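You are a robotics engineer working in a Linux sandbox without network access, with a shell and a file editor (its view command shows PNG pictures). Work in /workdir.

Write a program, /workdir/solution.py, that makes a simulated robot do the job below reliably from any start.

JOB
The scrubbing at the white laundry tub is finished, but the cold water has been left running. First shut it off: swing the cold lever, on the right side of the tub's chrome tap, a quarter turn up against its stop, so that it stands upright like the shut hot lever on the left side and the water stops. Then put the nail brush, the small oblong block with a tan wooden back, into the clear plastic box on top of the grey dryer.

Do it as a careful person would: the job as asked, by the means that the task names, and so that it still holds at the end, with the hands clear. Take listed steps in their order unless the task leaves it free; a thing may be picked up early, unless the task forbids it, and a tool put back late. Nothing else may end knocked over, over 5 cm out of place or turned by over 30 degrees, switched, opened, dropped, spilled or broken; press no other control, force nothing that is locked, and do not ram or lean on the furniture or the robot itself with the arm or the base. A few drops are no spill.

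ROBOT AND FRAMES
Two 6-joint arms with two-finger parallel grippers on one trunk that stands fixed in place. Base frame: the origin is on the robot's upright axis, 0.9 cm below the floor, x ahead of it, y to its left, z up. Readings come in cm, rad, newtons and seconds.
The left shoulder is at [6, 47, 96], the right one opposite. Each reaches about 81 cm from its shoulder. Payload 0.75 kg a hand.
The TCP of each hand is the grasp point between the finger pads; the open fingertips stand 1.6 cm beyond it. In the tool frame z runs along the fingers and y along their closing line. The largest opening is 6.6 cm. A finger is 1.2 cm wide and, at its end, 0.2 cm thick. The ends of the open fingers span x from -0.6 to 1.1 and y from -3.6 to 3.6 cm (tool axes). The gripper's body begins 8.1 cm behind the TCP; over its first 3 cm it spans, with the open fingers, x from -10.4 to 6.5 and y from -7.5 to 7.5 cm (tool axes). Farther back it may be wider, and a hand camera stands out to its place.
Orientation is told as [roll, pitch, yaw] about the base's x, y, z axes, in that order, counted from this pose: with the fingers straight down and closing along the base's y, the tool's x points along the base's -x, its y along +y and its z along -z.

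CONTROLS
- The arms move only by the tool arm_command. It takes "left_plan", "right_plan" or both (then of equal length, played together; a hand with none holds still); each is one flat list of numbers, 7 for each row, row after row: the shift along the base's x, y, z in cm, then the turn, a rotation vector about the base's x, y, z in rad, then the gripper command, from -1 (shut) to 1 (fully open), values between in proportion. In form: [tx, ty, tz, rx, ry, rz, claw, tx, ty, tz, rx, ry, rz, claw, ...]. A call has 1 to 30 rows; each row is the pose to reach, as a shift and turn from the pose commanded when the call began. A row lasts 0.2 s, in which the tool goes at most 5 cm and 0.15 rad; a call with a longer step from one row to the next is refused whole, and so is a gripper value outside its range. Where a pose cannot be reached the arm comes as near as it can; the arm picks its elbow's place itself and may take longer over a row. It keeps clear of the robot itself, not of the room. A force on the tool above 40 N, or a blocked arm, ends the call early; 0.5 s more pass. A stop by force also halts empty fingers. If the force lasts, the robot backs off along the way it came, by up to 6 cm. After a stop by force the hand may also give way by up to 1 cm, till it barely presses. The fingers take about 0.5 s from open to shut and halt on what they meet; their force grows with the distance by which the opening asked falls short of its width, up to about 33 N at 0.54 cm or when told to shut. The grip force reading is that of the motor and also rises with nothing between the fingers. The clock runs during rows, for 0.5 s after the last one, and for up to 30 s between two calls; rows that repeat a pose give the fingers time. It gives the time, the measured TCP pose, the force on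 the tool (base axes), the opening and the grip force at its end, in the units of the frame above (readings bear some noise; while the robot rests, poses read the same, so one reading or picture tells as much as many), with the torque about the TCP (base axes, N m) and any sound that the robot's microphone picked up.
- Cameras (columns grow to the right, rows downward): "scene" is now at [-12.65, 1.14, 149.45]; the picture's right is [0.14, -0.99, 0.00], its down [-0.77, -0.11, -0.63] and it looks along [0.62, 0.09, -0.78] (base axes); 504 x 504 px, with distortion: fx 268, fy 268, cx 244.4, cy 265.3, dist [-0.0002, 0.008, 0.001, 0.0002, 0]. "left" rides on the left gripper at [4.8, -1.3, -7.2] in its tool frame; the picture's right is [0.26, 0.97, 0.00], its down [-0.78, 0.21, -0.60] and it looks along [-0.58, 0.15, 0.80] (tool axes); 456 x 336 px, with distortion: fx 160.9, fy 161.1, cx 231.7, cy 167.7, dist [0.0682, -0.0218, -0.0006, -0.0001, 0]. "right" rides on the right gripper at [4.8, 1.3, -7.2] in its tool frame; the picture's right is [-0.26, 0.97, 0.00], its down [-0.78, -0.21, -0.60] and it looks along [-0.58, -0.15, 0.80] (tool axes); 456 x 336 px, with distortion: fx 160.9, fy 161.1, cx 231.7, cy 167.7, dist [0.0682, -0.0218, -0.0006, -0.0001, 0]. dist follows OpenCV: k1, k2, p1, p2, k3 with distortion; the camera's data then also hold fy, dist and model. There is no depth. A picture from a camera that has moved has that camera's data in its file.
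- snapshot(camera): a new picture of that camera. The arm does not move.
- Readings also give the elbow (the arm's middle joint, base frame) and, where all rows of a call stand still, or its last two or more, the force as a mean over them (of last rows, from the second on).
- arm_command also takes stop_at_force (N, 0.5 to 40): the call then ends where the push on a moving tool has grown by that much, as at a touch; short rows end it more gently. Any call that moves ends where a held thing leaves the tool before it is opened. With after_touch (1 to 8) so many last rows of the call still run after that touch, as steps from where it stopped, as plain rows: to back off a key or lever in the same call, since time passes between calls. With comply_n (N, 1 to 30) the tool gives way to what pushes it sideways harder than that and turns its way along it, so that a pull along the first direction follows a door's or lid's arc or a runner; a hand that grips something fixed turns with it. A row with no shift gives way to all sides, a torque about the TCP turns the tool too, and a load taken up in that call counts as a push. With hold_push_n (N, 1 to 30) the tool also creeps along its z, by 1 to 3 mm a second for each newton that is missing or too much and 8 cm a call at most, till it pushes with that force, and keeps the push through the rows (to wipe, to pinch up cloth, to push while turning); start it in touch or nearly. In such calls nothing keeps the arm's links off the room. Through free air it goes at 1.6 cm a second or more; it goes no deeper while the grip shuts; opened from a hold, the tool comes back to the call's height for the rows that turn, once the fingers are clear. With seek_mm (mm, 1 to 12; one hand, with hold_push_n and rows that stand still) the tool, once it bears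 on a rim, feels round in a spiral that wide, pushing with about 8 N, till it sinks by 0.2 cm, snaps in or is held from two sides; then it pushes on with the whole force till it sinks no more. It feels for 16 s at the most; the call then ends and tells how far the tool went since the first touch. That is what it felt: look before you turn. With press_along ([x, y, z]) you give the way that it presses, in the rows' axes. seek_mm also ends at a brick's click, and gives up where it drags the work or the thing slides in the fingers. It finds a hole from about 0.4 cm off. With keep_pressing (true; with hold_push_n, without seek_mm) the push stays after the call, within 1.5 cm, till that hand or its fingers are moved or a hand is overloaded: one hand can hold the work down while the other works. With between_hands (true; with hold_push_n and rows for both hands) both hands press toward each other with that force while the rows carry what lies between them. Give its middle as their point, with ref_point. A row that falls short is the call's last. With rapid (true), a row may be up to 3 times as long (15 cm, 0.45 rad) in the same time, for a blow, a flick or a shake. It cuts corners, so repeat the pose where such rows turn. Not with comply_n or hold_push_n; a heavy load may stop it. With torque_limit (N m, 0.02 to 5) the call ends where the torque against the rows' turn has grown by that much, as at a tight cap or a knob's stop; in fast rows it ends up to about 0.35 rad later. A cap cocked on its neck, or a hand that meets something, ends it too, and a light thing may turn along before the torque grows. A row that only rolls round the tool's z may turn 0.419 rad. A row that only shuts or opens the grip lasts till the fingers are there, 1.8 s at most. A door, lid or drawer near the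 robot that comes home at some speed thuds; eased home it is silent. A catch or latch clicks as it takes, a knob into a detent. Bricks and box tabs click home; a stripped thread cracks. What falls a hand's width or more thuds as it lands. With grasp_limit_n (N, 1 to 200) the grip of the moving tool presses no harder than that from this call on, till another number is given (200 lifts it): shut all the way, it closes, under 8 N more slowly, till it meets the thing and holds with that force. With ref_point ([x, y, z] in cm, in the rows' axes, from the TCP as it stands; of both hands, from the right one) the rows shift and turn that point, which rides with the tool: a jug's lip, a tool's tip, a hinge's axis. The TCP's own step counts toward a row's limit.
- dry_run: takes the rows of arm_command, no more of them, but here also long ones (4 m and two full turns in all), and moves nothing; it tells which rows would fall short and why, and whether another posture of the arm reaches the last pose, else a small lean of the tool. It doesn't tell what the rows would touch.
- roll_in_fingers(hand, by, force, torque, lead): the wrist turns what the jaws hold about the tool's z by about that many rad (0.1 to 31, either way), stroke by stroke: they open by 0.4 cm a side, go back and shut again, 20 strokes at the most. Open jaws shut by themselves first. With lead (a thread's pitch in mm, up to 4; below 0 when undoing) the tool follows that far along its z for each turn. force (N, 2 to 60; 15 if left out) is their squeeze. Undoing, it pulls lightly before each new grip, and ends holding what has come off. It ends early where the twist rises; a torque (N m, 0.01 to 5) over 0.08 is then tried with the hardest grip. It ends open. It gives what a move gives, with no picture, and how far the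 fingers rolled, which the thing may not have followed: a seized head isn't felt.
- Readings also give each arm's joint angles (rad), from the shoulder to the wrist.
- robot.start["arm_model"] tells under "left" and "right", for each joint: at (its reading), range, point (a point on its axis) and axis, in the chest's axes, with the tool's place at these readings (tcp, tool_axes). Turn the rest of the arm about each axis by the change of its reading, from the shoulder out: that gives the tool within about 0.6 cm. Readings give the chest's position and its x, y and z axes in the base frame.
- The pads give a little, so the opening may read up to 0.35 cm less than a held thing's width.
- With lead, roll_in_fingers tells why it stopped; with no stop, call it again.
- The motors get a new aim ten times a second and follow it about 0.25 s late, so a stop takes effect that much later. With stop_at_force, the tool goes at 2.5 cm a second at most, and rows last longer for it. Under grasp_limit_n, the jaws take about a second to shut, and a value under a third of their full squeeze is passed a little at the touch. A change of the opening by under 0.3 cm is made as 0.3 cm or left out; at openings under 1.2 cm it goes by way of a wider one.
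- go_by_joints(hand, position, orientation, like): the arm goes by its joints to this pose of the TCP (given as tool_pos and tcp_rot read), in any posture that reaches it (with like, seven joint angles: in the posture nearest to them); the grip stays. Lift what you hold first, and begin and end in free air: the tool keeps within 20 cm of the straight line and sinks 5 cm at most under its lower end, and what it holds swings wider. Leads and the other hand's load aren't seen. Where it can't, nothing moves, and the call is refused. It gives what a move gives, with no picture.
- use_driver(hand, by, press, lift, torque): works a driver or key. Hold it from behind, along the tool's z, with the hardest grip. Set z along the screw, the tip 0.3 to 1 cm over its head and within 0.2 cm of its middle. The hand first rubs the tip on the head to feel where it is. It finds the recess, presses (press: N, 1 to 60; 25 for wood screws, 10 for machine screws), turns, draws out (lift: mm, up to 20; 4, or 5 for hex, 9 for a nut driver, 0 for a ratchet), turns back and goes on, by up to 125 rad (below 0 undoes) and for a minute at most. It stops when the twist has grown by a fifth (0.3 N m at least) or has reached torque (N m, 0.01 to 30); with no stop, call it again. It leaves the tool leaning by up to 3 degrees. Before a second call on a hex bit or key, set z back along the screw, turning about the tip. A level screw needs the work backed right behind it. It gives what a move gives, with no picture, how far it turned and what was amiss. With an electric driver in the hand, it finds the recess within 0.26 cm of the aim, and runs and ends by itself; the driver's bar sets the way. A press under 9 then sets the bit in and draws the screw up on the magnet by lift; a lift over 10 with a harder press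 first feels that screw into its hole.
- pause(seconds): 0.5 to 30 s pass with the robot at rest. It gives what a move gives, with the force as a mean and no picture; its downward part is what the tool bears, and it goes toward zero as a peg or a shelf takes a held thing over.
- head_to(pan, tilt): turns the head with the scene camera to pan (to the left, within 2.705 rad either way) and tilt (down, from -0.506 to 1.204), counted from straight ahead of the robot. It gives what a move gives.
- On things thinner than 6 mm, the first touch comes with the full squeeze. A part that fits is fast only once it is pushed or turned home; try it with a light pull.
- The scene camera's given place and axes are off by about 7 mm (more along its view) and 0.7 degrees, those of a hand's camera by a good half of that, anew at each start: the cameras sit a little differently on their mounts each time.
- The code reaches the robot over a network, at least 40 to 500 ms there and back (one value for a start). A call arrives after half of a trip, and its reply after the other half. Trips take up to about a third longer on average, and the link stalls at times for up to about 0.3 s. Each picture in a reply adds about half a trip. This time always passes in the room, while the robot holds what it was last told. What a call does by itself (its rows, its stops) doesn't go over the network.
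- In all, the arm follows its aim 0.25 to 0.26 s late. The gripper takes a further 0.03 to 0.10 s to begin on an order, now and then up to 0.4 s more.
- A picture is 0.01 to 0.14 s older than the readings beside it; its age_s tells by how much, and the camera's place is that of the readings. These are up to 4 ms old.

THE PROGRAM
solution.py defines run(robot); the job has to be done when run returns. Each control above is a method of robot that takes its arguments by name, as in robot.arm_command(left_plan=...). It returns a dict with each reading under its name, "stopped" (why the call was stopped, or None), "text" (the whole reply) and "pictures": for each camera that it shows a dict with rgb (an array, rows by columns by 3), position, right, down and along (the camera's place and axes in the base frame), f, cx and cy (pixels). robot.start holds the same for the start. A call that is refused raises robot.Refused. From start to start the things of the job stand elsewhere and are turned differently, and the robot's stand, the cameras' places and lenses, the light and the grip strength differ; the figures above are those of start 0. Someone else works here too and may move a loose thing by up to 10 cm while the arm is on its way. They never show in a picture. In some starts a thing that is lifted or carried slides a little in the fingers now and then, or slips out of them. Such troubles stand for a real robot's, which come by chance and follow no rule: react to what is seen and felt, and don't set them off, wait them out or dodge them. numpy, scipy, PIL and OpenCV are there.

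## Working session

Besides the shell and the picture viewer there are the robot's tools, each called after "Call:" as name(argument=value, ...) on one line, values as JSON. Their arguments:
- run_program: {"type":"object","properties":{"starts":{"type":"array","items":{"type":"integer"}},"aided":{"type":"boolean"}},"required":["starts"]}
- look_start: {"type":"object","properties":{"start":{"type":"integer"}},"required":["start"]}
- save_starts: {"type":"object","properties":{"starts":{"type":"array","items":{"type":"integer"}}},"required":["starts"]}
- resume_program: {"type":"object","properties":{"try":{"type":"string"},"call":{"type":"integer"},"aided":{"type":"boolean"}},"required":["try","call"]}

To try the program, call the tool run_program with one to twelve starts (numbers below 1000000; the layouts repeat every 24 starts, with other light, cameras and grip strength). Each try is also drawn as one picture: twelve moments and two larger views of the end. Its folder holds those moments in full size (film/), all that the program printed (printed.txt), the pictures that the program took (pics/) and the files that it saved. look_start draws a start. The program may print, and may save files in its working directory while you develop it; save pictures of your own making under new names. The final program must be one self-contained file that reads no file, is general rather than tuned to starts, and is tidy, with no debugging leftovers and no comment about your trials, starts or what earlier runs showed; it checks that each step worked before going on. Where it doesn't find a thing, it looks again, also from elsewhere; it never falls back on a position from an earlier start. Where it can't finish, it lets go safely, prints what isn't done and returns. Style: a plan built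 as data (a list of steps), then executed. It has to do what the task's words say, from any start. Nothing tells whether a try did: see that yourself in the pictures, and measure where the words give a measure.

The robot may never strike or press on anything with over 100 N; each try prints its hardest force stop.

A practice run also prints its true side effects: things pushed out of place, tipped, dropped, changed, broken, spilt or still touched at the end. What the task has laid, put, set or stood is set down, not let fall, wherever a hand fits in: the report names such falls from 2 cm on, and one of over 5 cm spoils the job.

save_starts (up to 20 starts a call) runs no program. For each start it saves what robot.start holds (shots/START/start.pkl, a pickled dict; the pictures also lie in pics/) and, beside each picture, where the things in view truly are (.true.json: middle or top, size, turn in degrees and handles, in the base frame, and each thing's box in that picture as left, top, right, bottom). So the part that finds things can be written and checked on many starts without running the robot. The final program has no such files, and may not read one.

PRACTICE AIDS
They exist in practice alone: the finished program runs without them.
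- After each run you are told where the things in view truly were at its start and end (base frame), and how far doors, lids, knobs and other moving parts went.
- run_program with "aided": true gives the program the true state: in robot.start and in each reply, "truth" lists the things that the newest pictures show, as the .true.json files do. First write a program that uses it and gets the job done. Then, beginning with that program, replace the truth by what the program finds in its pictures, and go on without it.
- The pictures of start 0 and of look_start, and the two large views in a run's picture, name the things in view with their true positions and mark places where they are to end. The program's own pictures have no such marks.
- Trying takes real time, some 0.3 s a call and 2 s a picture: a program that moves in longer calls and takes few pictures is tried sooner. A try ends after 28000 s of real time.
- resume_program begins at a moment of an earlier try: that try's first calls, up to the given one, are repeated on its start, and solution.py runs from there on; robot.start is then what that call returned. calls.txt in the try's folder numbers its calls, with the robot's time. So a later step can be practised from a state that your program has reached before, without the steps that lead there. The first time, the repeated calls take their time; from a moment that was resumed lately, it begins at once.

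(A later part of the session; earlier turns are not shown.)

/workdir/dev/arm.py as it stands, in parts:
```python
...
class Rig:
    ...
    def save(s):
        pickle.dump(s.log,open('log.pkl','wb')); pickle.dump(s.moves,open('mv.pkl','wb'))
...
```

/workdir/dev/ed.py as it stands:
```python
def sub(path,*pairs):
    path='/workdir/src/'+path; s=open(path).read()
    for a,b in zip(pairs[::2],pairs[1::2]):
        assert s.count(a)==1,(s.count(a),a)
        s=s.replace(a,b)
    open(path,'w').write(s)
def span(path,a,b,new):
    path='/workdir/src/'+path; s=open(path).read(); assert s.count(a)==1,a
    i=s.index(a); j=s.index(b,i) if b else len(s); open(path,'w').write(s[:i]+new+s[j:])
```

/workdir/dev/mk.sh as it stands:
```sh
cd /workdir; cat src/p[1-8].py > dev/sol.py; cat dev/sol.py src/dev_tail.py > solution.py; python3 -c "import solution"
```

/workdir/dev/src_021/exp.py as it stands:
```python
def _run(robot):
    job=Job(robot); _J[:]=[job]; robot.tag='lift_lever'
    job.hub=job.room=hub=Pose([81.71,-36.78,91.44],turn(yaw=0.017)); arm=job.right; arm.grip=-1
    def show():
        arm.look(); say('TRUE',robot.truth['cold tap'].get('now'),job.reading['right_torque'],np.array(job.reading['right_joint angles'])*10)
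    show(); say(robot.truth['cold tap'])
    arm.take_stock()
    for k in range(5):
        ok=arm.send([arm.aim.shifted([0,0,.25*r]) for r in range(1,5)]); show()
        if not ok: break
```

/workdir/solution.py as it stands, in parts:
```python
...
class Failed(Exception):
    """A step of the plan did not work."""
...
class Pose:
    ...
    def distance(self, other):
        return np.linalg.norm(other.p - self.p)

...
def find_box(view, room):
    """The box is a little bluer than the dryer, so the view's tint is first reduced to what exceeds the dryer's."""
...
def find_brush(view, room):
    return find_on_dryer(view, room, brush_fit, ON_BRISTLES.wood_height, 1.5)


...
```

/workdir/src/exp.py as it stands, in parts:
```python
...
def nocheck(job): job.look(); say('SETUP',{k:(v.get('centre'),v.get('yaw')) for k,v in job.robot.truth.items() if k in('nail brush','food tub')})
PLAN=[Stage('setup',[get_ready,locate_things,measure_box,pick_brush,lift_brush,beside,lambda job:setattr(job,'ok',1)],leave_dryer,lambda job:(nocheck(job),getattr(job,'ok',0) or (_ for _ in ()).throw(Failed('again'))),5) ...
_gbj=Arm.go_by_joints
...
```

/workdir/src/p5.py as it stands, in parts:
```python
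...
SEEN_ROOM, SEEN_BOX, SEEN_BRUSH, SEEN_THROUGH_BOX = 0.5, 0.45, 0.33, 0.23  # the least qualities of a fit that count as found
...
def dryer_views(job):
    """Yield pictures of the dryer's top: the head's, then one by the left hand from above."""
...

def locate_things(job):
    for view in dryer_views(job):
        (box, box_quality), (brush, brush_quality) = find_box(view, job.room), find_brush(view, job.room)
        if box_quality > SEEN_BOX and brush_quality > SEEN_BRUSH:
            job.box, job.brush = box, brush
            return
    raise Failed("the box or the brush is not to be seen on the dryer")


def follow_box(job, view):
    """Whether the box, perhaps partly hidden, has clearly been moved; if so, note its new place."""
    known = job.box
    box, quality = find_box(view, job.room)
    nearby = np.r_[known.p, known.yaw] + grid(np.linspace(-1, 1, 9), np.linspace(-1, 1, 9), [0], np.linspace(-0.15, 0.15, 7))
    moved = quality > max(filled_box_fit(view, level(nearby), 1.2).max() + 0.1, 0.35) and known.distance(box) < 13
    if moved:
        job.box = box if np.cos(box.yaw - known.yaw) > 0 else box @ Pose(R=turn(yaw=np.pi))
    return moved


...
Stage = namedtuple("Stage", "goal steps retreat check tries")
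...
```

Call:
run_program(starts=[125,131,128,123], aided=true)

```text
start 125: the program ran to its end; ended at 315 s after 140 calls; force stops 0; side effects: none; picture: runs/025_start125/film.png
truly, at the start (base frame, cm): cold tap middle [76.5, -30.6, 90.6], turned to 85.0 degrees (shut 0.0, open 85.0); nail brush middle [30.4, 27.2, 86.1], turned -16.0 degrees; food tub middle [56.9, 21.5, 87.4], turned 50.0 degrees; clothes peg middle [45.8, 33.5, 84.9], turned -93.0 degrees; tap spout middle [71.1, -23.9, 112.4], turned to 0.0 degrees (shut 0.0, open 60.0)
truly, at the end (base frame, cm): cold tap middle [76.5, -30.6, 90.6], turned to 85.0 degrees (shut 0.0, open 85.0); nail brush middle [56.2, 21.1, 86.5], turned -40.0 degrees; food tub middle [55.9, 20.4, 87.4], turned 51.0 degrees; tumble dryer water tank middle [35.6, 61.9, 76.3], slid to 0.0 (shut 0.0, open 20.0); tumble dryer program dial middle [26.4, 44.0, 77.1], turned to 0.0 degrees (shut 0.0, open 315.0); tap spout middle [71.1, -23.9, 112.4], turned to 0.0 degrees (shut 0.0, open 60.0)
truly, parts that move: cold tap turns from 0 (shut) to 85 (open) degrees: 85 at the start, 85 to 85 on the way, 85 at the end; tap spout turns from 0 (shut) to 60 (open) degrees: 0 at the start, 0 to 0 on the way, 0 at the end; tumble dryer water tank slides from 0 (shut) to 200 (open) mm: 0 at the start, 0 to 0 on the way, 0 at the end; tumble dryer program dial turns from 0 (shut) to 315 (open) degrees: 0 at the start, 0 to 0 on the way, 0 at the end; tumble dryer power button slides from 0 (shut) to 2 (open) mm: -0 at the start, -0 to -0 on the way, -0 at the end; tumble dryer start button slides from 0 (shut) to 2 (open) mm: -0 at the start, -0 to -0 on the way, -0 at the end
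pick_brush: the brush is not where it was seen
<lambda>: again
Done: the cold water is off and the nail brush lies in the box.

start 131: the program ran to its end; ended at 427 s after 190 calls; force stops 0; side effects: none; picture: runs/025_start131/film.png
truly, at the start (base frame, cm): cold tap middle [75.5, -27.7, 90.4], turned to 85.0 degrees (shut 0.0, open 85.0); nail brush middle [28.8, 27.7, 85.9], turned -74.0 degrees; food tub middle [50.0, 25.2, 87.2], turned 32.0 degrees; clothes peg middle [39.9, 40.4, 84.7], turned -93.0 degrees
truly, at the end (base frame, cm): cold tap middle [75.5, -27.7, 90.4], turned to 85.0 degrees (shut 0.0, open 85.0); nail brush middle [55.9, 30.1, 85.9], turned -39.0 degrees; food tub middle [49.7, 24.9, 87.2], turned 34.0 degrees; tumble dryer water tank middle [34.2, 64.5, 76.1], slid to 0.0 (shut 0.0, open 20.0); tumble dryer program dial middle [25.1, 46.6, 76.9], turned to 0.0 degrees (shut 0.0, open 315.0); clothes peg middle [39.9, 40.4, 84.7], turned -93.0 degrees; tap spout middle [70.0, -21.1, 112.2], turned to 0.0 degrees (shut 0.0, open 60.0)
truly, parts that move: cold tap turns from 0 (shut) to 85 (open) degrees: 85 at the start, 85 to 85 on the way, 85 at the end; tumble dryer water tank slides from 0 (shut) to 200 (open) mm: 0 at the start, 0 to 0 on the way, 0 at the end; tumble dryer program dial turns from 0 (shut) to 315 (open) degrees: 0 at the start, 0 to 0 on the way, 0 at the end; tap spout turns from 0 (shut) to 60 (open) degrees: 0 at the start, 0 to 0 on the way, 0 at the end; tumble dryer power button slides from 0 (shut) to 2 (open) mm: -0 at the start, -0 to -0 on the way, -0 at the end
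lift_brush: stopped in row 5 (left hand): the held thing left the tool; the commanded pose is now the measured one
<lambda>: again
locate_things: the box or the brush is not to be seen on the dryer
check_brush: the brush is not seen in the box
locate_things: the box or the brush is not to be seen on the dryer
check_brush: the brush is not seen in the box
locate_things: the box or the brush is not to be seen on the dryer
check_brush: the brush is not seen in the box
locate_things: the box or the brush is not to be seen on the dryer
check_brush: the brush is not seen in the box
Not done: put the nail brush into the box

start 128: the program ran to its end; ended at 279 s after 102 calls; force stops 0; side effects: none; picture: runs/025_start128/film.png
truly, at the start (base frame, cm): cold tap middle [76.2, -33.2, 90.5], turned to 85.0 degrees (shut 0.0, open 85.0); nail brush middle [32.6, 16.7, 86.0], turned 75.0 degrees; food tub middle [55.0, 17.1, 87.3], turned 136.0 degrees; tumble dryer start button middle [27.5, 17.2, 75.3], slid to -0.0 (shut 0.0, open 0.2); clothes peg middle [44.0, 36.3, 84.7], turned -95.0 degrees
truly, at the end (base frame, cm): cold tap middle [76.2, -33.2, 90.5], turned to 85.0 degrees (shut 0.0, open 85.0); nail brush middle [55.8, 16.3, 86.4], turned 46.0 degrees; food tub middle [56.1, 16.2, 87.3], turned 138.0 degrees; tap spout middle [71.1, -26.4, 112.3], turned to 0.0 degrees (shut 0.0, open 60.0); tumble dryer water tank middle [38.9, 60.7, 76.1], slid to 0.0 (shut 0.0, open 20.0); tumble dryer program dial middle [29.0, 43.2, 76.9], turned to 0.0 degrees (shut 0.0, open 315.0)
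truly, parts that move: cold tap turns from 0 (shut) to 85 (open) degrees: 85 at the start, 85 to 85 on the way, 85 at the end; tumble dryer start button slides from 0 (shut) to 2 (open) mm: -0 at the start, -0 to -0 on the way, -0 at the end; tumble dryer water tank slides from 0 (shut) to 200 (open) mm: 0 at the start, 0 to 0 on the way, 0 at the end; tumble dryer program dial turns from 0 (shut) to 315 (open) degrees: 0 at the start, 0 to 0 on the way, 0 at the end; tap spout turns from 0 (shut) to 60 (open) degrees: 0 at the start, 0 to 0 on the way, 0 at the end; hot tap turns from 0 (shut) to 85 (open) degrees: 0 at the start, 0 to 0 on the way, 0 at the end
Done: the cold water is off and the nail brush lies in the box.

start 123: the program ran to its end; ended at 489 s after 203 calls; force stops 0; side effects: food tub was pushed out of place; picture: runs/025_start123/film.png
truly, at the start (base frame, cm): cold tap middle [75.9, -39.9, 91.7], turned to 85.0 degrees (shut 0.0, open 85.0); nail brush middle [36.8, 36.8, 87.2], turned 175.0 degrees; food tub middle [56.0, 23.8, 88.5], turned -32.0 degrees; tumble dryer program dial middle [31.1, 38.0, 78.2], turned to 0.0 degrees (shut 0.0, open 315.0)
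truly, at the end (base frame, cm): cold tap middle [75.9, -39.9, 91.7], turned to 85.0 degrees (shut 0.0, open 85.0); nail brush middle [58.9, 28.8, 87.6], turned 59.0 degrees; food tub middle [58.0, 28.9, 88.5], turned -32.0 degrees; tap spout middle [71.0, -32.9, 113.5], turned to 0.0 degrees (shut 0.0, open 60.0); tumble dryer water tank middle [41.5, 55.2, 77.4], slid to 0.0 (shut 0.0, open 20.0)
truly, parts that move: cold tap turns from 0 (shut) to 85 (open) degrees: 85 at the start, 85 to 85 on the way, 85 at the end; tumble dryer program dial turns from 0 (shut) to 315 (open) degrees: 0 at the start, 0 to 0 on the way, 0 at the end; tumble dryer water tank slides from 0 (shut) to 200 (open) mm: 0 at the start, 0 to 0 on the way, 0 at the end; tap spout turns from 0 (shut) to 60 (open) degrees: 0 at the start, 0 to 0 on the way, 0 at the end; tumble dryer power button slides from 0 (shut) to 2 (open) mm: -0 at the start, -0 to -0 on the way, -0 at the end; tumble dryer door turns from 0 (shut) to 130 (open) degrees: 0 at the start, 0 to 0 on the way, 0 at the end
refused 0 it found no way there; nothing moved
measure_box: the box is not where it was seen
<lambda>: again
lift_brush: stopped in row 5 (left hand): the held thing left the tool; the commanded pose is now the measured one
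<lambda>: again
lift_brush: stopped in row 8 (left hand): the held thing left the tool; the commanded pose is now the measured one
check_brush: the brush is not seen in the box
Done: the cold water is off and the nail brush lies in the box.
```

```bash
cd /workdir; for r in runs/025*; do echo $r; grep -E "SETUP|plan_lean|FAIL|STOP" $r/dbg.txt | cut -c1-170; done
```

```text
runs/025_start123
FAIL measure_box the box is not where it was seen
SETUP {'nail brush': ([36.8, 36.8, 87.2], 175.0), 'food tub': ([55.5, 30.5, 88.5], -32.0)}
= plan_lean -0.00
   arm l 7 t 145.8 [37.14 36.87 94.37] F [2.9, -0.3, 2.2] op 0.0 STOP stopped in row 5 (left hand): the held thing left the tool; the commanded pose is now the 
FAIL lift_brush stopped in row 5 (left hand): the held thing left the tool; the commanded pose is now the measured one
SETUP {'nail brush': ([36.9, 37.0, 87.2], 170.0), 'food tub': ([55.5, 30.5, 88.5], -32.0)}
= plan_lean -0.00
SETUP {'nail brush': ([49.9, 34.0, 87.2], 59.0), 'food tub': ([56.9, 29.8, 88.5], -30.0)}
= plan_lean 0.35
   arm l 8 t 347.2 [49.43 33.78 97.53] F [-9.2, 2.7, -3.8] op 0.0 STOP stopped in row 8 (left hand): the held thing left the tool; the commanded pose is now the 
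FAIL lift_brush stopped in row 8 (left hand): the held thing left the tool; the commanded pose is now the measured one
FAIL check_brush the brush is not seen in the box
= plan_lean 0.00
runs/025_start125
= plan_lean -0.00
FAIL pick_brush the brush is not where it was seen
SETUP {'nail brush': ([38.7, 31.8, 86.1], -16.0), 'food tub': ([56.9, 21.5, 87.4], 50.0)}
= plan_lean -0.00
SETUP {'nail brush': ([61.0, 27.2, 86.1], -39.0), 'food tub': ([56.3, 20.6, 87.4], 53.0)}
= plan_lean -0.35
runs/025_start128
= plan_lean 0.00
SETUP {'nail brush': ([48.9, 22.5, 86.0], 49.0), 'food tub': ([55.0, 17.1, 87.3], 136.0)}
= plan_lean 0.35
runs/025_start131
= plan_lean 0.00
   arm l 8 t 70.1 [28.96 27.26 93.23] F [-2.6, 0.5, -0.4] op 0.0 STOP stopped in row 5 (left hand): the held thing left the tool; the commanded pose is now the 
FAIL lift_brush stopped in row 5 (left hand): the held thing left the tool; the commanded pose is now the measured one
SETUP {'nail brush': ([28.8, 27.7, 85.9], -85.0), 'food tub': ([50.0, 25.2, 87.2], 32.0)}
= plan_lean 0.00
SETUP {'nail brush': ([55.9, 30.1, 85.9], -39.0), 'food tub': ([49.7, 24.9, 87.2], 34.0)}
FAIL locate_things the box or the brush is not to be seen on the dryer
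FAIL check_brush the brush is not seen in the box
FAIL locate_things the box or the brush is not to be seen on the dryer
FAIL check_brush the brush is not seen in the box
FAIL locate_things the box or the brush is not to be seen on the dryer
FAIL check_brush the brush is not seen in the box
FAIL locate_things the box or the brush is not to be seen on the dryer
FAIL check_brush the brush is not seen in the box
```

```bash
cd /workdir; awk '/SETUP/{n++} n>=2' runs/025_start131/dbg.txt | grep -E "snap|find_b" | head -14 | cut -c1-120; python3 - <<'E'
import pickle,numpy as np
from PIL import Image, ImageDraw
L=pickle.load(open('runs/025_start123/log.pkl','rb')); last=None
for i,e in enumerate(L):
    t=e['truth'].get('food tub')
    if t and (t['centre'],t['yaw'])!=last: last=(t['centre'],t['yaw']); print(i,e['cam'],e['tag'],last,t['tilt'],e['truth']['nail brush']['centre'])
idx=[i for i,e in enumerate(L) if e['tag']=='pick_brush']; print(idx)
M=pickle.load(open('runs/025_start131/log.pkl','rb'))
j=[i for i,e in enumerate(M) if e['tag']=='locate_things' and e['cam']=='left'][0]
W=Image.new('RGB',(1368,672))
W.paste(Image.fromarray(np.uint8(M[j-1]['pic']['rgb'])).crop((100,260,220,380)).resize((336,336),Image.LANCZOS),(0,0))
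W.paste(Image.fromarray(np.uint8(M[j]['pic']['rgb'])),(456,0))
for k,i in enumerate(idx[10:13]): W.paste(Image.fromarray(np.uint8(L[i]['pic']['rgb'])),(456*k,336))
W.save('/tmp/a.png')
E
```

```text
  snap 26 scene
= find_box <[51.91 25.64 83.87] [  0.   0. 125.]> 0.78
= find_brush <[58.47 30.92 86.37] [  0.   0. 144.]> 0.31
  snap 27 scene
= find_box <[50.89 25.37 84.53] [  0.   0. -57.]> 0.78
= find_brush <[58.16 30.67 87.03] [  0.   0. -35.]> 0.32
  snap 28 scene
= find_box <[51.84 25.27 84.24] [  0.   0. 124.]> 0.81
= find_brush <[58.36 30.75 86.74] [  0.   0. -37.]> 0.31
  snap 29 left
= find_box <[49.79 23.63 84.24] [  0.   0. 129.]> 0.26
= find_brush <[56.03 28.85 86.74] [  0.   0. 139.]> 0.49
  snap 30 scene
= find_box <[51.59 26.06 83.83] [  0.   0. 123.]> 0.78
0 left get_ready ([56.0, 23.8, 88.5], -32.0) 0 [36.8, 36.8, 87.2]
5 left measure_box ([55.5, 30.5, 88.5], -32.0) 0 [36.8, 36.8, 87.2]
32 scene leave_dryer ([56.9, 29.8, 88.5], -30.0) 0 [49.9, 34.0, 87.2]
41 left pick_brush ([57.4, 29.4, 88.5], -31.0) 0 [49.9, 34.0, 87.2]
42 left pick_brush ([58.0, 28.9, 88.5], -32.0) 0 [49.9, 34.0, 87.2]
[14, 15, 16, 17, 26, 27, 28, 29, 38, 39, 40, 41, 42, 49, 50, 51, 52]
```

View /tmp/a.png

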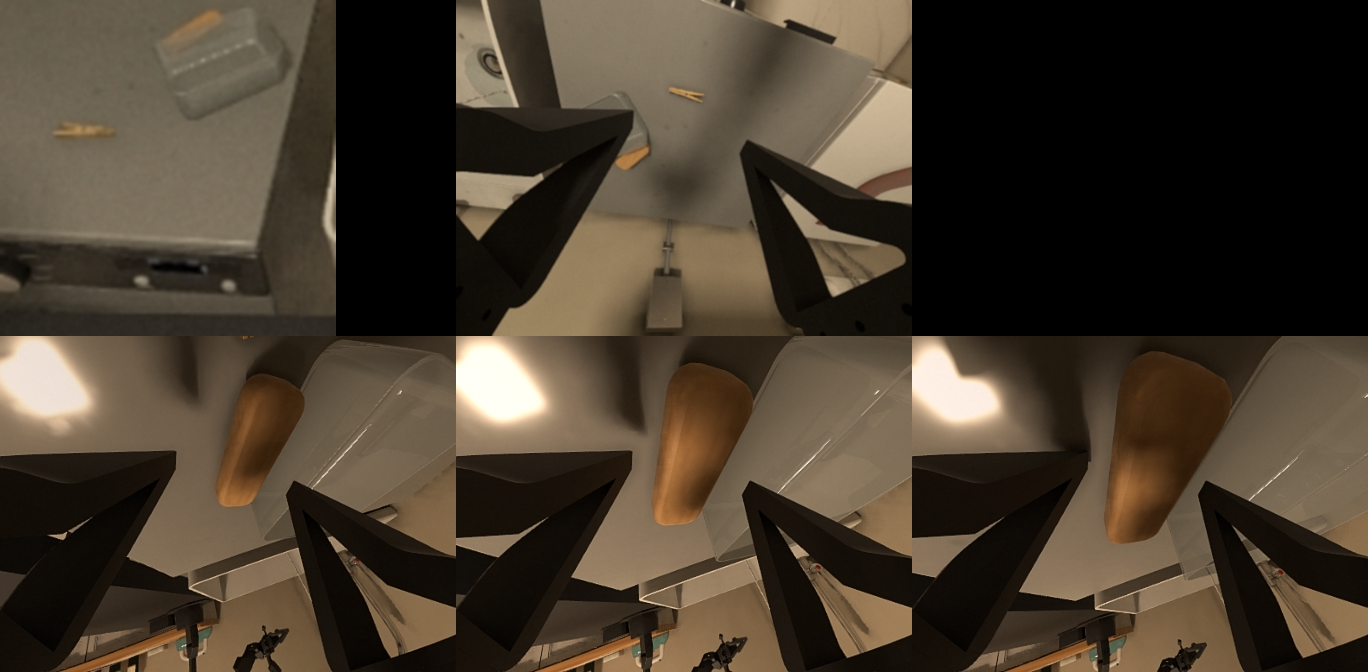

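```bash
cd /workdir/dev && python3 - <<'E'
from ed import sub, span
span('p5.py','def locate_things(job):','def follow_box','''def locate_things(job):
    box = None
    for view in dryer_views(job):
        seen, quality = find_box(view, job.room)
        box = seen if quality > SEEN_BOX else box
        brush, quality = find_brush(view, job.room)
        if box and quality > (SEEN_THROUGH_BOX if box.distance(brush) < 14 else SEEN_BRUSH):
            job.box, job.brush = box, brush
            return
    raise Failed("the box or the brush is not to be seen on the dryer")


''')
s=open('/workdir/src/exp.py').read()
s=s[:s.index('_gbj=')].replace('PLAN=[Stage(','_RIG=[Stage(')+'''
_run2=run
def run(robot):
    global PLAN
    T={t['name']:t for t in robot.start['truth']}
    if T['food tub']['centre'][0]<62: PLAN=_RIG
    else: PLAN=[PLAN[0]._replace(steps=[get_ready,locate_tub],check=lambda job:None),PLAN[1]]
    _run2(robot)
'''
open('/workdir/src/exp.py','w').write(s)
E
cd /workdir; sh dev/mk.sh; cat src/exp.py >> solution.py
```

```text
(no output)
```

Call:
run_program(starts=[131,130], aided=true)

```text
start 131: the program ran to its end; ended at 287 s after 104 calls; force stops 0; side effects: none; picture: runs/026_start131/film.png
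truly, at the start (base frame, cm): cold tap middle [75.5, -27.7, 90.4], turned to 85.0 degrees (shut 0.0, open 85.0); nail brush middle [28.8, 27.7, 85.9], turned -74.0 degrees; food tub middle [50.0, 25.2, 87.2], turned 32.0 degrees; clothes peg middle [39.9, 40.4, 84.7], turned -93.0 degrees
truly, at the end (base frame, cm): cold tap middle [75.5, -27.7, 90.4], turned to 85.0 degrees (shut 0.0, open 85.0); nail brush middle [40.7, 26.6, 86.3], turned -62.0 degrees; food tub middle [40.3, 26.5, 87.2], turned 33.0 degrees; tumble dryer water tank middle [34.2, 64.5, 76.1], slid to 0.0 (shut 0.0, open 20.0); tumble dryer program dial middle [25.1, 46.6, 76.9], turned to 0.0 degrees (shut 0.0, open 315.0); clothes peg middle [39.9, 40.4, 84.7], turned -93.0 degrees; tap spout middle [70.0, -21.1, 112.2], turned to 0.0 degrees (shut 0.0, open 60.0)
truly, parts that move: cold tap turns from 0 (shut) to 85 (open) degrees: 85 at the start, 85 to 85 on the way, 85 at the end; tumble dryer water tank slides from 0 (shut) to 200 (open) mm: 0 at the start, 0 to 0 on the way, 0 at the end; tumble dryer program dial turns from 0 (shut) to 315 (open) degrees: 0 at the start, 0 to 0 on the way, 0 at the end; tap spout turns from 0 (shut) to 60 (open) degrees: 0 at the start, 0 to 0 on the way, 0 at the end; tumble dryer power button slides from 0 (shut) to 2 (open) mm: -0 at the start, -0 to -0 on the way, -0 at the end
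Done: the cold water is off and the nail brush lies in the box.

start 130: the program ran to its end; ended at 136 s after 57 calls; force stops 0; side effects: none; picture: runs/026_start130/film.png
truly, at the start (base frame, cm): cold tap middle [76.2, -33.7, 91.0], turned to 85.0 degrees (shut 0.0, open 85.0); nail brush middle [38.8, 22.3, 86.5], turned 52.0 degrees; food tub middle [70.1, 16.3, 87.8], turned -175.0 degrees
truly, at the end (base frame, cm): cold tap middle [76.2, -33.7, 91.0], turned to 85.0 degrees (shut 0.0, open 85.0); nail brush middle [69.4, 16.5, 86.9], turned 132.0 degrees; food tub middle [69.2, 16.1, 87.8], turned -173.0 degrees; tumble dryer water tank middle [32.4, 57.4, 76.6], slid to 0.0 (shut 0.0, open 20.0); tap spout middle [70.6, -27.2, 112.8], turned to 0.0 degrees (shut 0.0, open 60.0); tumble dryer program dial middle [23.8, 39.3, 77.4], turned to 0.0 degrees (shut 0.0, open 315.0)
truly, parts that move: cold tap turns from 0 (shut) to 85 (open) degrees: 85 at the start, 85 to 85 on the way, 85 at the end; tumble dryer water tank slides from 0 (shut) to 200 (open) mm: 0 at the start, 0 to 0 on the way, 0 at the end; tumble dryer program dial turns from 0 (shut) to 315 (open) degrees: 0 at the start, 0 to 0 on the way, 0 at the end; tap spout turns from 0 (shut) to 60 (open) degrees: 0 at the start, 0 to 0 on the way, 0 at the end; hot tap turns from 0 (shut) to 85 (open) degrees: 0 at the start, 0 to 0 on the way, 0 at the end
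Done: the cold water is off and the nail brush lies in the box.
```

```bash
cd /workdir; grep -E "SETUP|plan_lean|FAIL|STOP" runs/026_start131/dbg.txt | cut -c1-170; awk '/STEP pick_brush/{p=1} /STEP check_brush/{p=0} p' runs/026_start130/dbg.txt | grep -vE "snap|find_box|follow_box" | cut -c1-150
```

```text
= plan_lean 0.00
SETUP {'nail brush': ([56.4, 30.7, 85.9], -42.0), 'food tub': ([49.8, 25.0, 87.2], 34.0)}
= plan_lean -0.35
STEP pick_brush
= plan_placing -6.19 <[1.29 0.21 5.61] [-180.   44.   31.]> 0.29 2.66
= plan_placing -5.92 <[1.2  0.17 5.23] [-176.   44.   35.]> 0.16 2.25
= plan_placing -5.85 <[0.91 0.14 5.09] [-175.   46.   34.]> 0.06 2.11
= plan_placing -5.77 <[0.99 0.14 5.12] [-175.   45.   35.]> 0.09 2.12
= plan_placing -6.81 <[1.15 0.53 5.05] [-175.   44.   35.]> -0.03 2.38
= plan_placing -6.52 <[1.28 0.54 5.24] [-175.   44.   35.]> 0.06 2.45
= plan_grip 3.14 0.50 0
= plan_lean 0.00
   go_ l 0 t 34.3 [ 38.99  52.79 108.8 ] F [-12.2, -3.9, -6.2] op 6.6 
   go_ l 0 t 35.8 [ 42.97  28.23 103.87] F [-15.1, 4.7, -4.8] op 6.6 
   arm l 3 t 37.1 [ 43.23  27.81 100.33] F [2.0, -0.2, 5.7] op 6.6 
    err [ 0.11 -0.05  0.01] reach 49.5
= measure [38.74 22.33 87.54  4.04 -0.02  0.01  0.01] [0.61]
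= measure [38.79 20.54 86.05  4.02 -0.03  0.01  0.01] [0.35]
= measure [38.78 22.56 86.97  4.03  0.02 -0.    0.01] [0.6]
   arm l 4 t 39.5 [41.29 25.62 95.02] F [2.1, 0.4, 5.9] op 6.6 
    err [-0.04  0.05 -0.14] reach 46.7
= measure [38.76 22.36 87.34  4.04 -0.01  0.01  0.02] [0.61 0.61]
= measure [38.73 20.8  86.1   4.02 -0.02  0.02  0.01] [0.35 0.35]
= measure [38.77 22.36 87.24  4.05 -0.    0.01  0.02] [0.61 0.61]
   arm l 4 t 42.3 [40.11 24.05 91.45] F [2.0, 1.1, 5.1] op 6.6 
    err [-0.04 -0.06  0.01] reach 44.9
= measure [38.72 22.32 87.19  4.05 -0.    0.01  0.02] [0.6 0.6 0.6]
= measure [38.78 20.88 86.01  4.01 -0.02  0.01 -0.  ] [0.35 0.35 0.34]
= measure [38.71 22.3  87.13  4.05 -0.    0.01  0.02] [0.6 0.6 0.6]
   arm l 6 t 46.2 [38.82 22.38 87.37] F [1.8, -0.6, 5.8] op 6.6 
    err [0.06 0.01 0.02] reach 43.3
= measure [38.76 22.29 87.14  4.05  0.    0.    0.02] [0.6  0.6  0.6  0.46]
   arm l 4 t 49.1 [38.8  22.34 87.35] F [4.1, 0.7, 6.0] op 3.5 
STEP lift_brush
   arm l 7 t 51.2 [38.81 22.28 96.37] F [0.9, -0.8, -9.4] op 3.5 
    err [ 0.01 -0.06  0.05] reach 46.0
= find_in_hand <[-0.07  0.04  0.24] [180. -26. 179.]> 0.64
STEP lower_into_box
= plan_placing -5.90 <[1.01 0.21 5.04] [-175.   45.   35.]> 0.03 2.06
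   arm l 30 t 59.2 [58.01 19.34 96.67] F [2.4, -0.6, 4.7] op 3.5 
   arm l 30 t 65.9 [60.25 18.96 97.36] F [-7.0, 1.9, 2.0] op 3.5 
   arm l 30 t 72.6 [62.77 18.63 97.88] F [-2.9, 0.0, -7.2] op 3.5 
   arm l 30 t 79.3 [64.98 18.2  97.  ] F [-3.1, 0.3, -8.7] op 3.5 
   arm l 30 t 86.0 [67.3  17.93 96.44] F [-4.1, 1.0, 3.9] op 3.5 
   arm l 16 t 89.8 [68.65 17.83 96.6 ] F [-8.0, 3.0, 3.0] op 3.5 
    err [-0.85  0.64 -0.45] reach 60.1
= find_in_hand <[0.03 0.01 0.38] [-180.  -27.  179.]> 0.64
   arm l 21 t 97.0 [69.32 17.23 91.36] F [-18.0, 6.5, 1.1] op 3.5 
    err [-0.18  0.04 -0.79] reach 59.1
= find_in_hand <[-0.    0.04  0.36] [-180.  -27.  179.]> 0.65
   arm l 9 t 101.6 [69.46 17.06 89.82] F [-8.3, 3.7, 5.9] op 3.5 
    err [-0.04 -0.13  0.28] reach 58.7
STEP let_go
   arm l 4 t 103.7 [69.42 17.06 89.74] F [6.7, -0.9, 0.5] op 4.6 
STEP leave_dryer
   arm l 23 t 109.0 [68.56 17.33 96.67] F [2.9, 0.0, -7.6] op 4.6 
    err [-0.86  0.27 -0.04] reach 60.1
   arm l 30 t 115.7 [67.45 18.99 98.38] F [7.2, -2.3, 5.5] op 4.6 
   arm l 30 t 122.4 [ 66.42  20.49 100.61] F [8.3, -2.7, 6.2] op 4.6 
   arm l 30 t 129.2 [ 65.27  22.04 103.02] F [6.2, -2.0, -6.8] op 4.6 
   arm l 4 t 130.7 [ 65.18  22.1  102.32] F [4.3, -0.7, 6.6] op 4.6 
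    err [-0.1   0.17 -0.01] reach 56.7
   go_ l 0 t 132.2 [ 51.95  55.52 108.01] F [16.6, 5.1, 4.0] op 4.6 
   go_ l 0 t 133.7 [ 22.55  66.29 112.43] F [7.5, 7.8, 5.1] op 4.6 
   arm l 4 t 135.8 [ 22.35  66.25 112.46] F [-0.1, 0.2, -0.1] op 6.6 
```

```bash
cd /workdir && sh dev/mk.sh && cp dev/sol.py solution.py && grep -nE "truth|pickle|open\(|dbg|DEV" solution.py; sed -n '/^def pick_brush/,/^def check_hold/p' solution.py; md5sum solution.py
```

```text
def pick_brush(job):
    """Close in on the brush along the fingers, measuring it on the way, and grip it across its width."""
    arm, box, brush = job.left, job.measured(job.box), job.measured(job.brush)
    end, tilt, slide = plan_grip(arm, box, brush)
    doubt = [1.6, 1.6, 0.6, 0.07, 0.05, 0.05, 0.05]
    guesses = {lie: np.r_[brush.p[:2], box.p[2] + lie.wood_height, job.brush.yaw + end, 0, 0, 0]
               for lie in (ON_BRISTLES, ON_SIDE, ON_BACK)}
    lie, found, views = ON_BRISTLES, guesses[ON_BRISTLES], []

    def block():
        return level(found).shifted((BLOCK_MIDDLE - lie.wood_height) * UP)

    def tool(back):
        hand = block() @ grip_in_block(tilt, slide, lie, lean) @ Pose([0, -3.5 * lean * (back > 2), -back])
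        return unskewed(hand, Rotation.from_rotvec(found[4:]).as_matrix())

    lean = plan_lean(box, block(), grip_in_block(tilt, slide, lie))
    arm.swing(tool(15).shifted(4 * UP))
    for back in (15, 8.5, 4.5, 1.8, 0) if lean else (15, 8.5, 4.5, 0):
        arm.move(tool(back), step=2.0 if back else 1.0, free=back > 0)
        views.append(arm.look())
        fits = {way: measure(views, brush_fit, guesses[way], doubt, way.roll) for way in (guesses if len(views) < 4 else [lie])}
        lie = max(fits, key=lambda way: fits[way][1].mean() - 0.03 * (fits[way][0][2] - guesses[way][2]) ** 2 - 0.01 * way.roll)
        found, quality = fits[lie]
        if quality.min() < 0.25 or quality[0] < 0.4:
            raise Failed("the brush is not where it was seen")
    if arm.pose.distance(tool(0)) > 0.5:
        arm.move(tool(0), step=0.5, free=False)
    arm.set_fingers(0)
    job.lie, job.picked_at = lie, level(found).shifted(-lie.wood_height * UP)
    job.held = grip_in_block(tilt, slide, lie).inverse() @ Pose((lie.wood_height - BLOCK_MIDDLE) * UP, turn(lie.roll))
    if not 1.2 < arm.opening < 4.3:
        raise Failed("the fingers did not close on the brush")


def check_hold(job):
cf662a368143897d8fcccf9d18662afa  solution.py
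```

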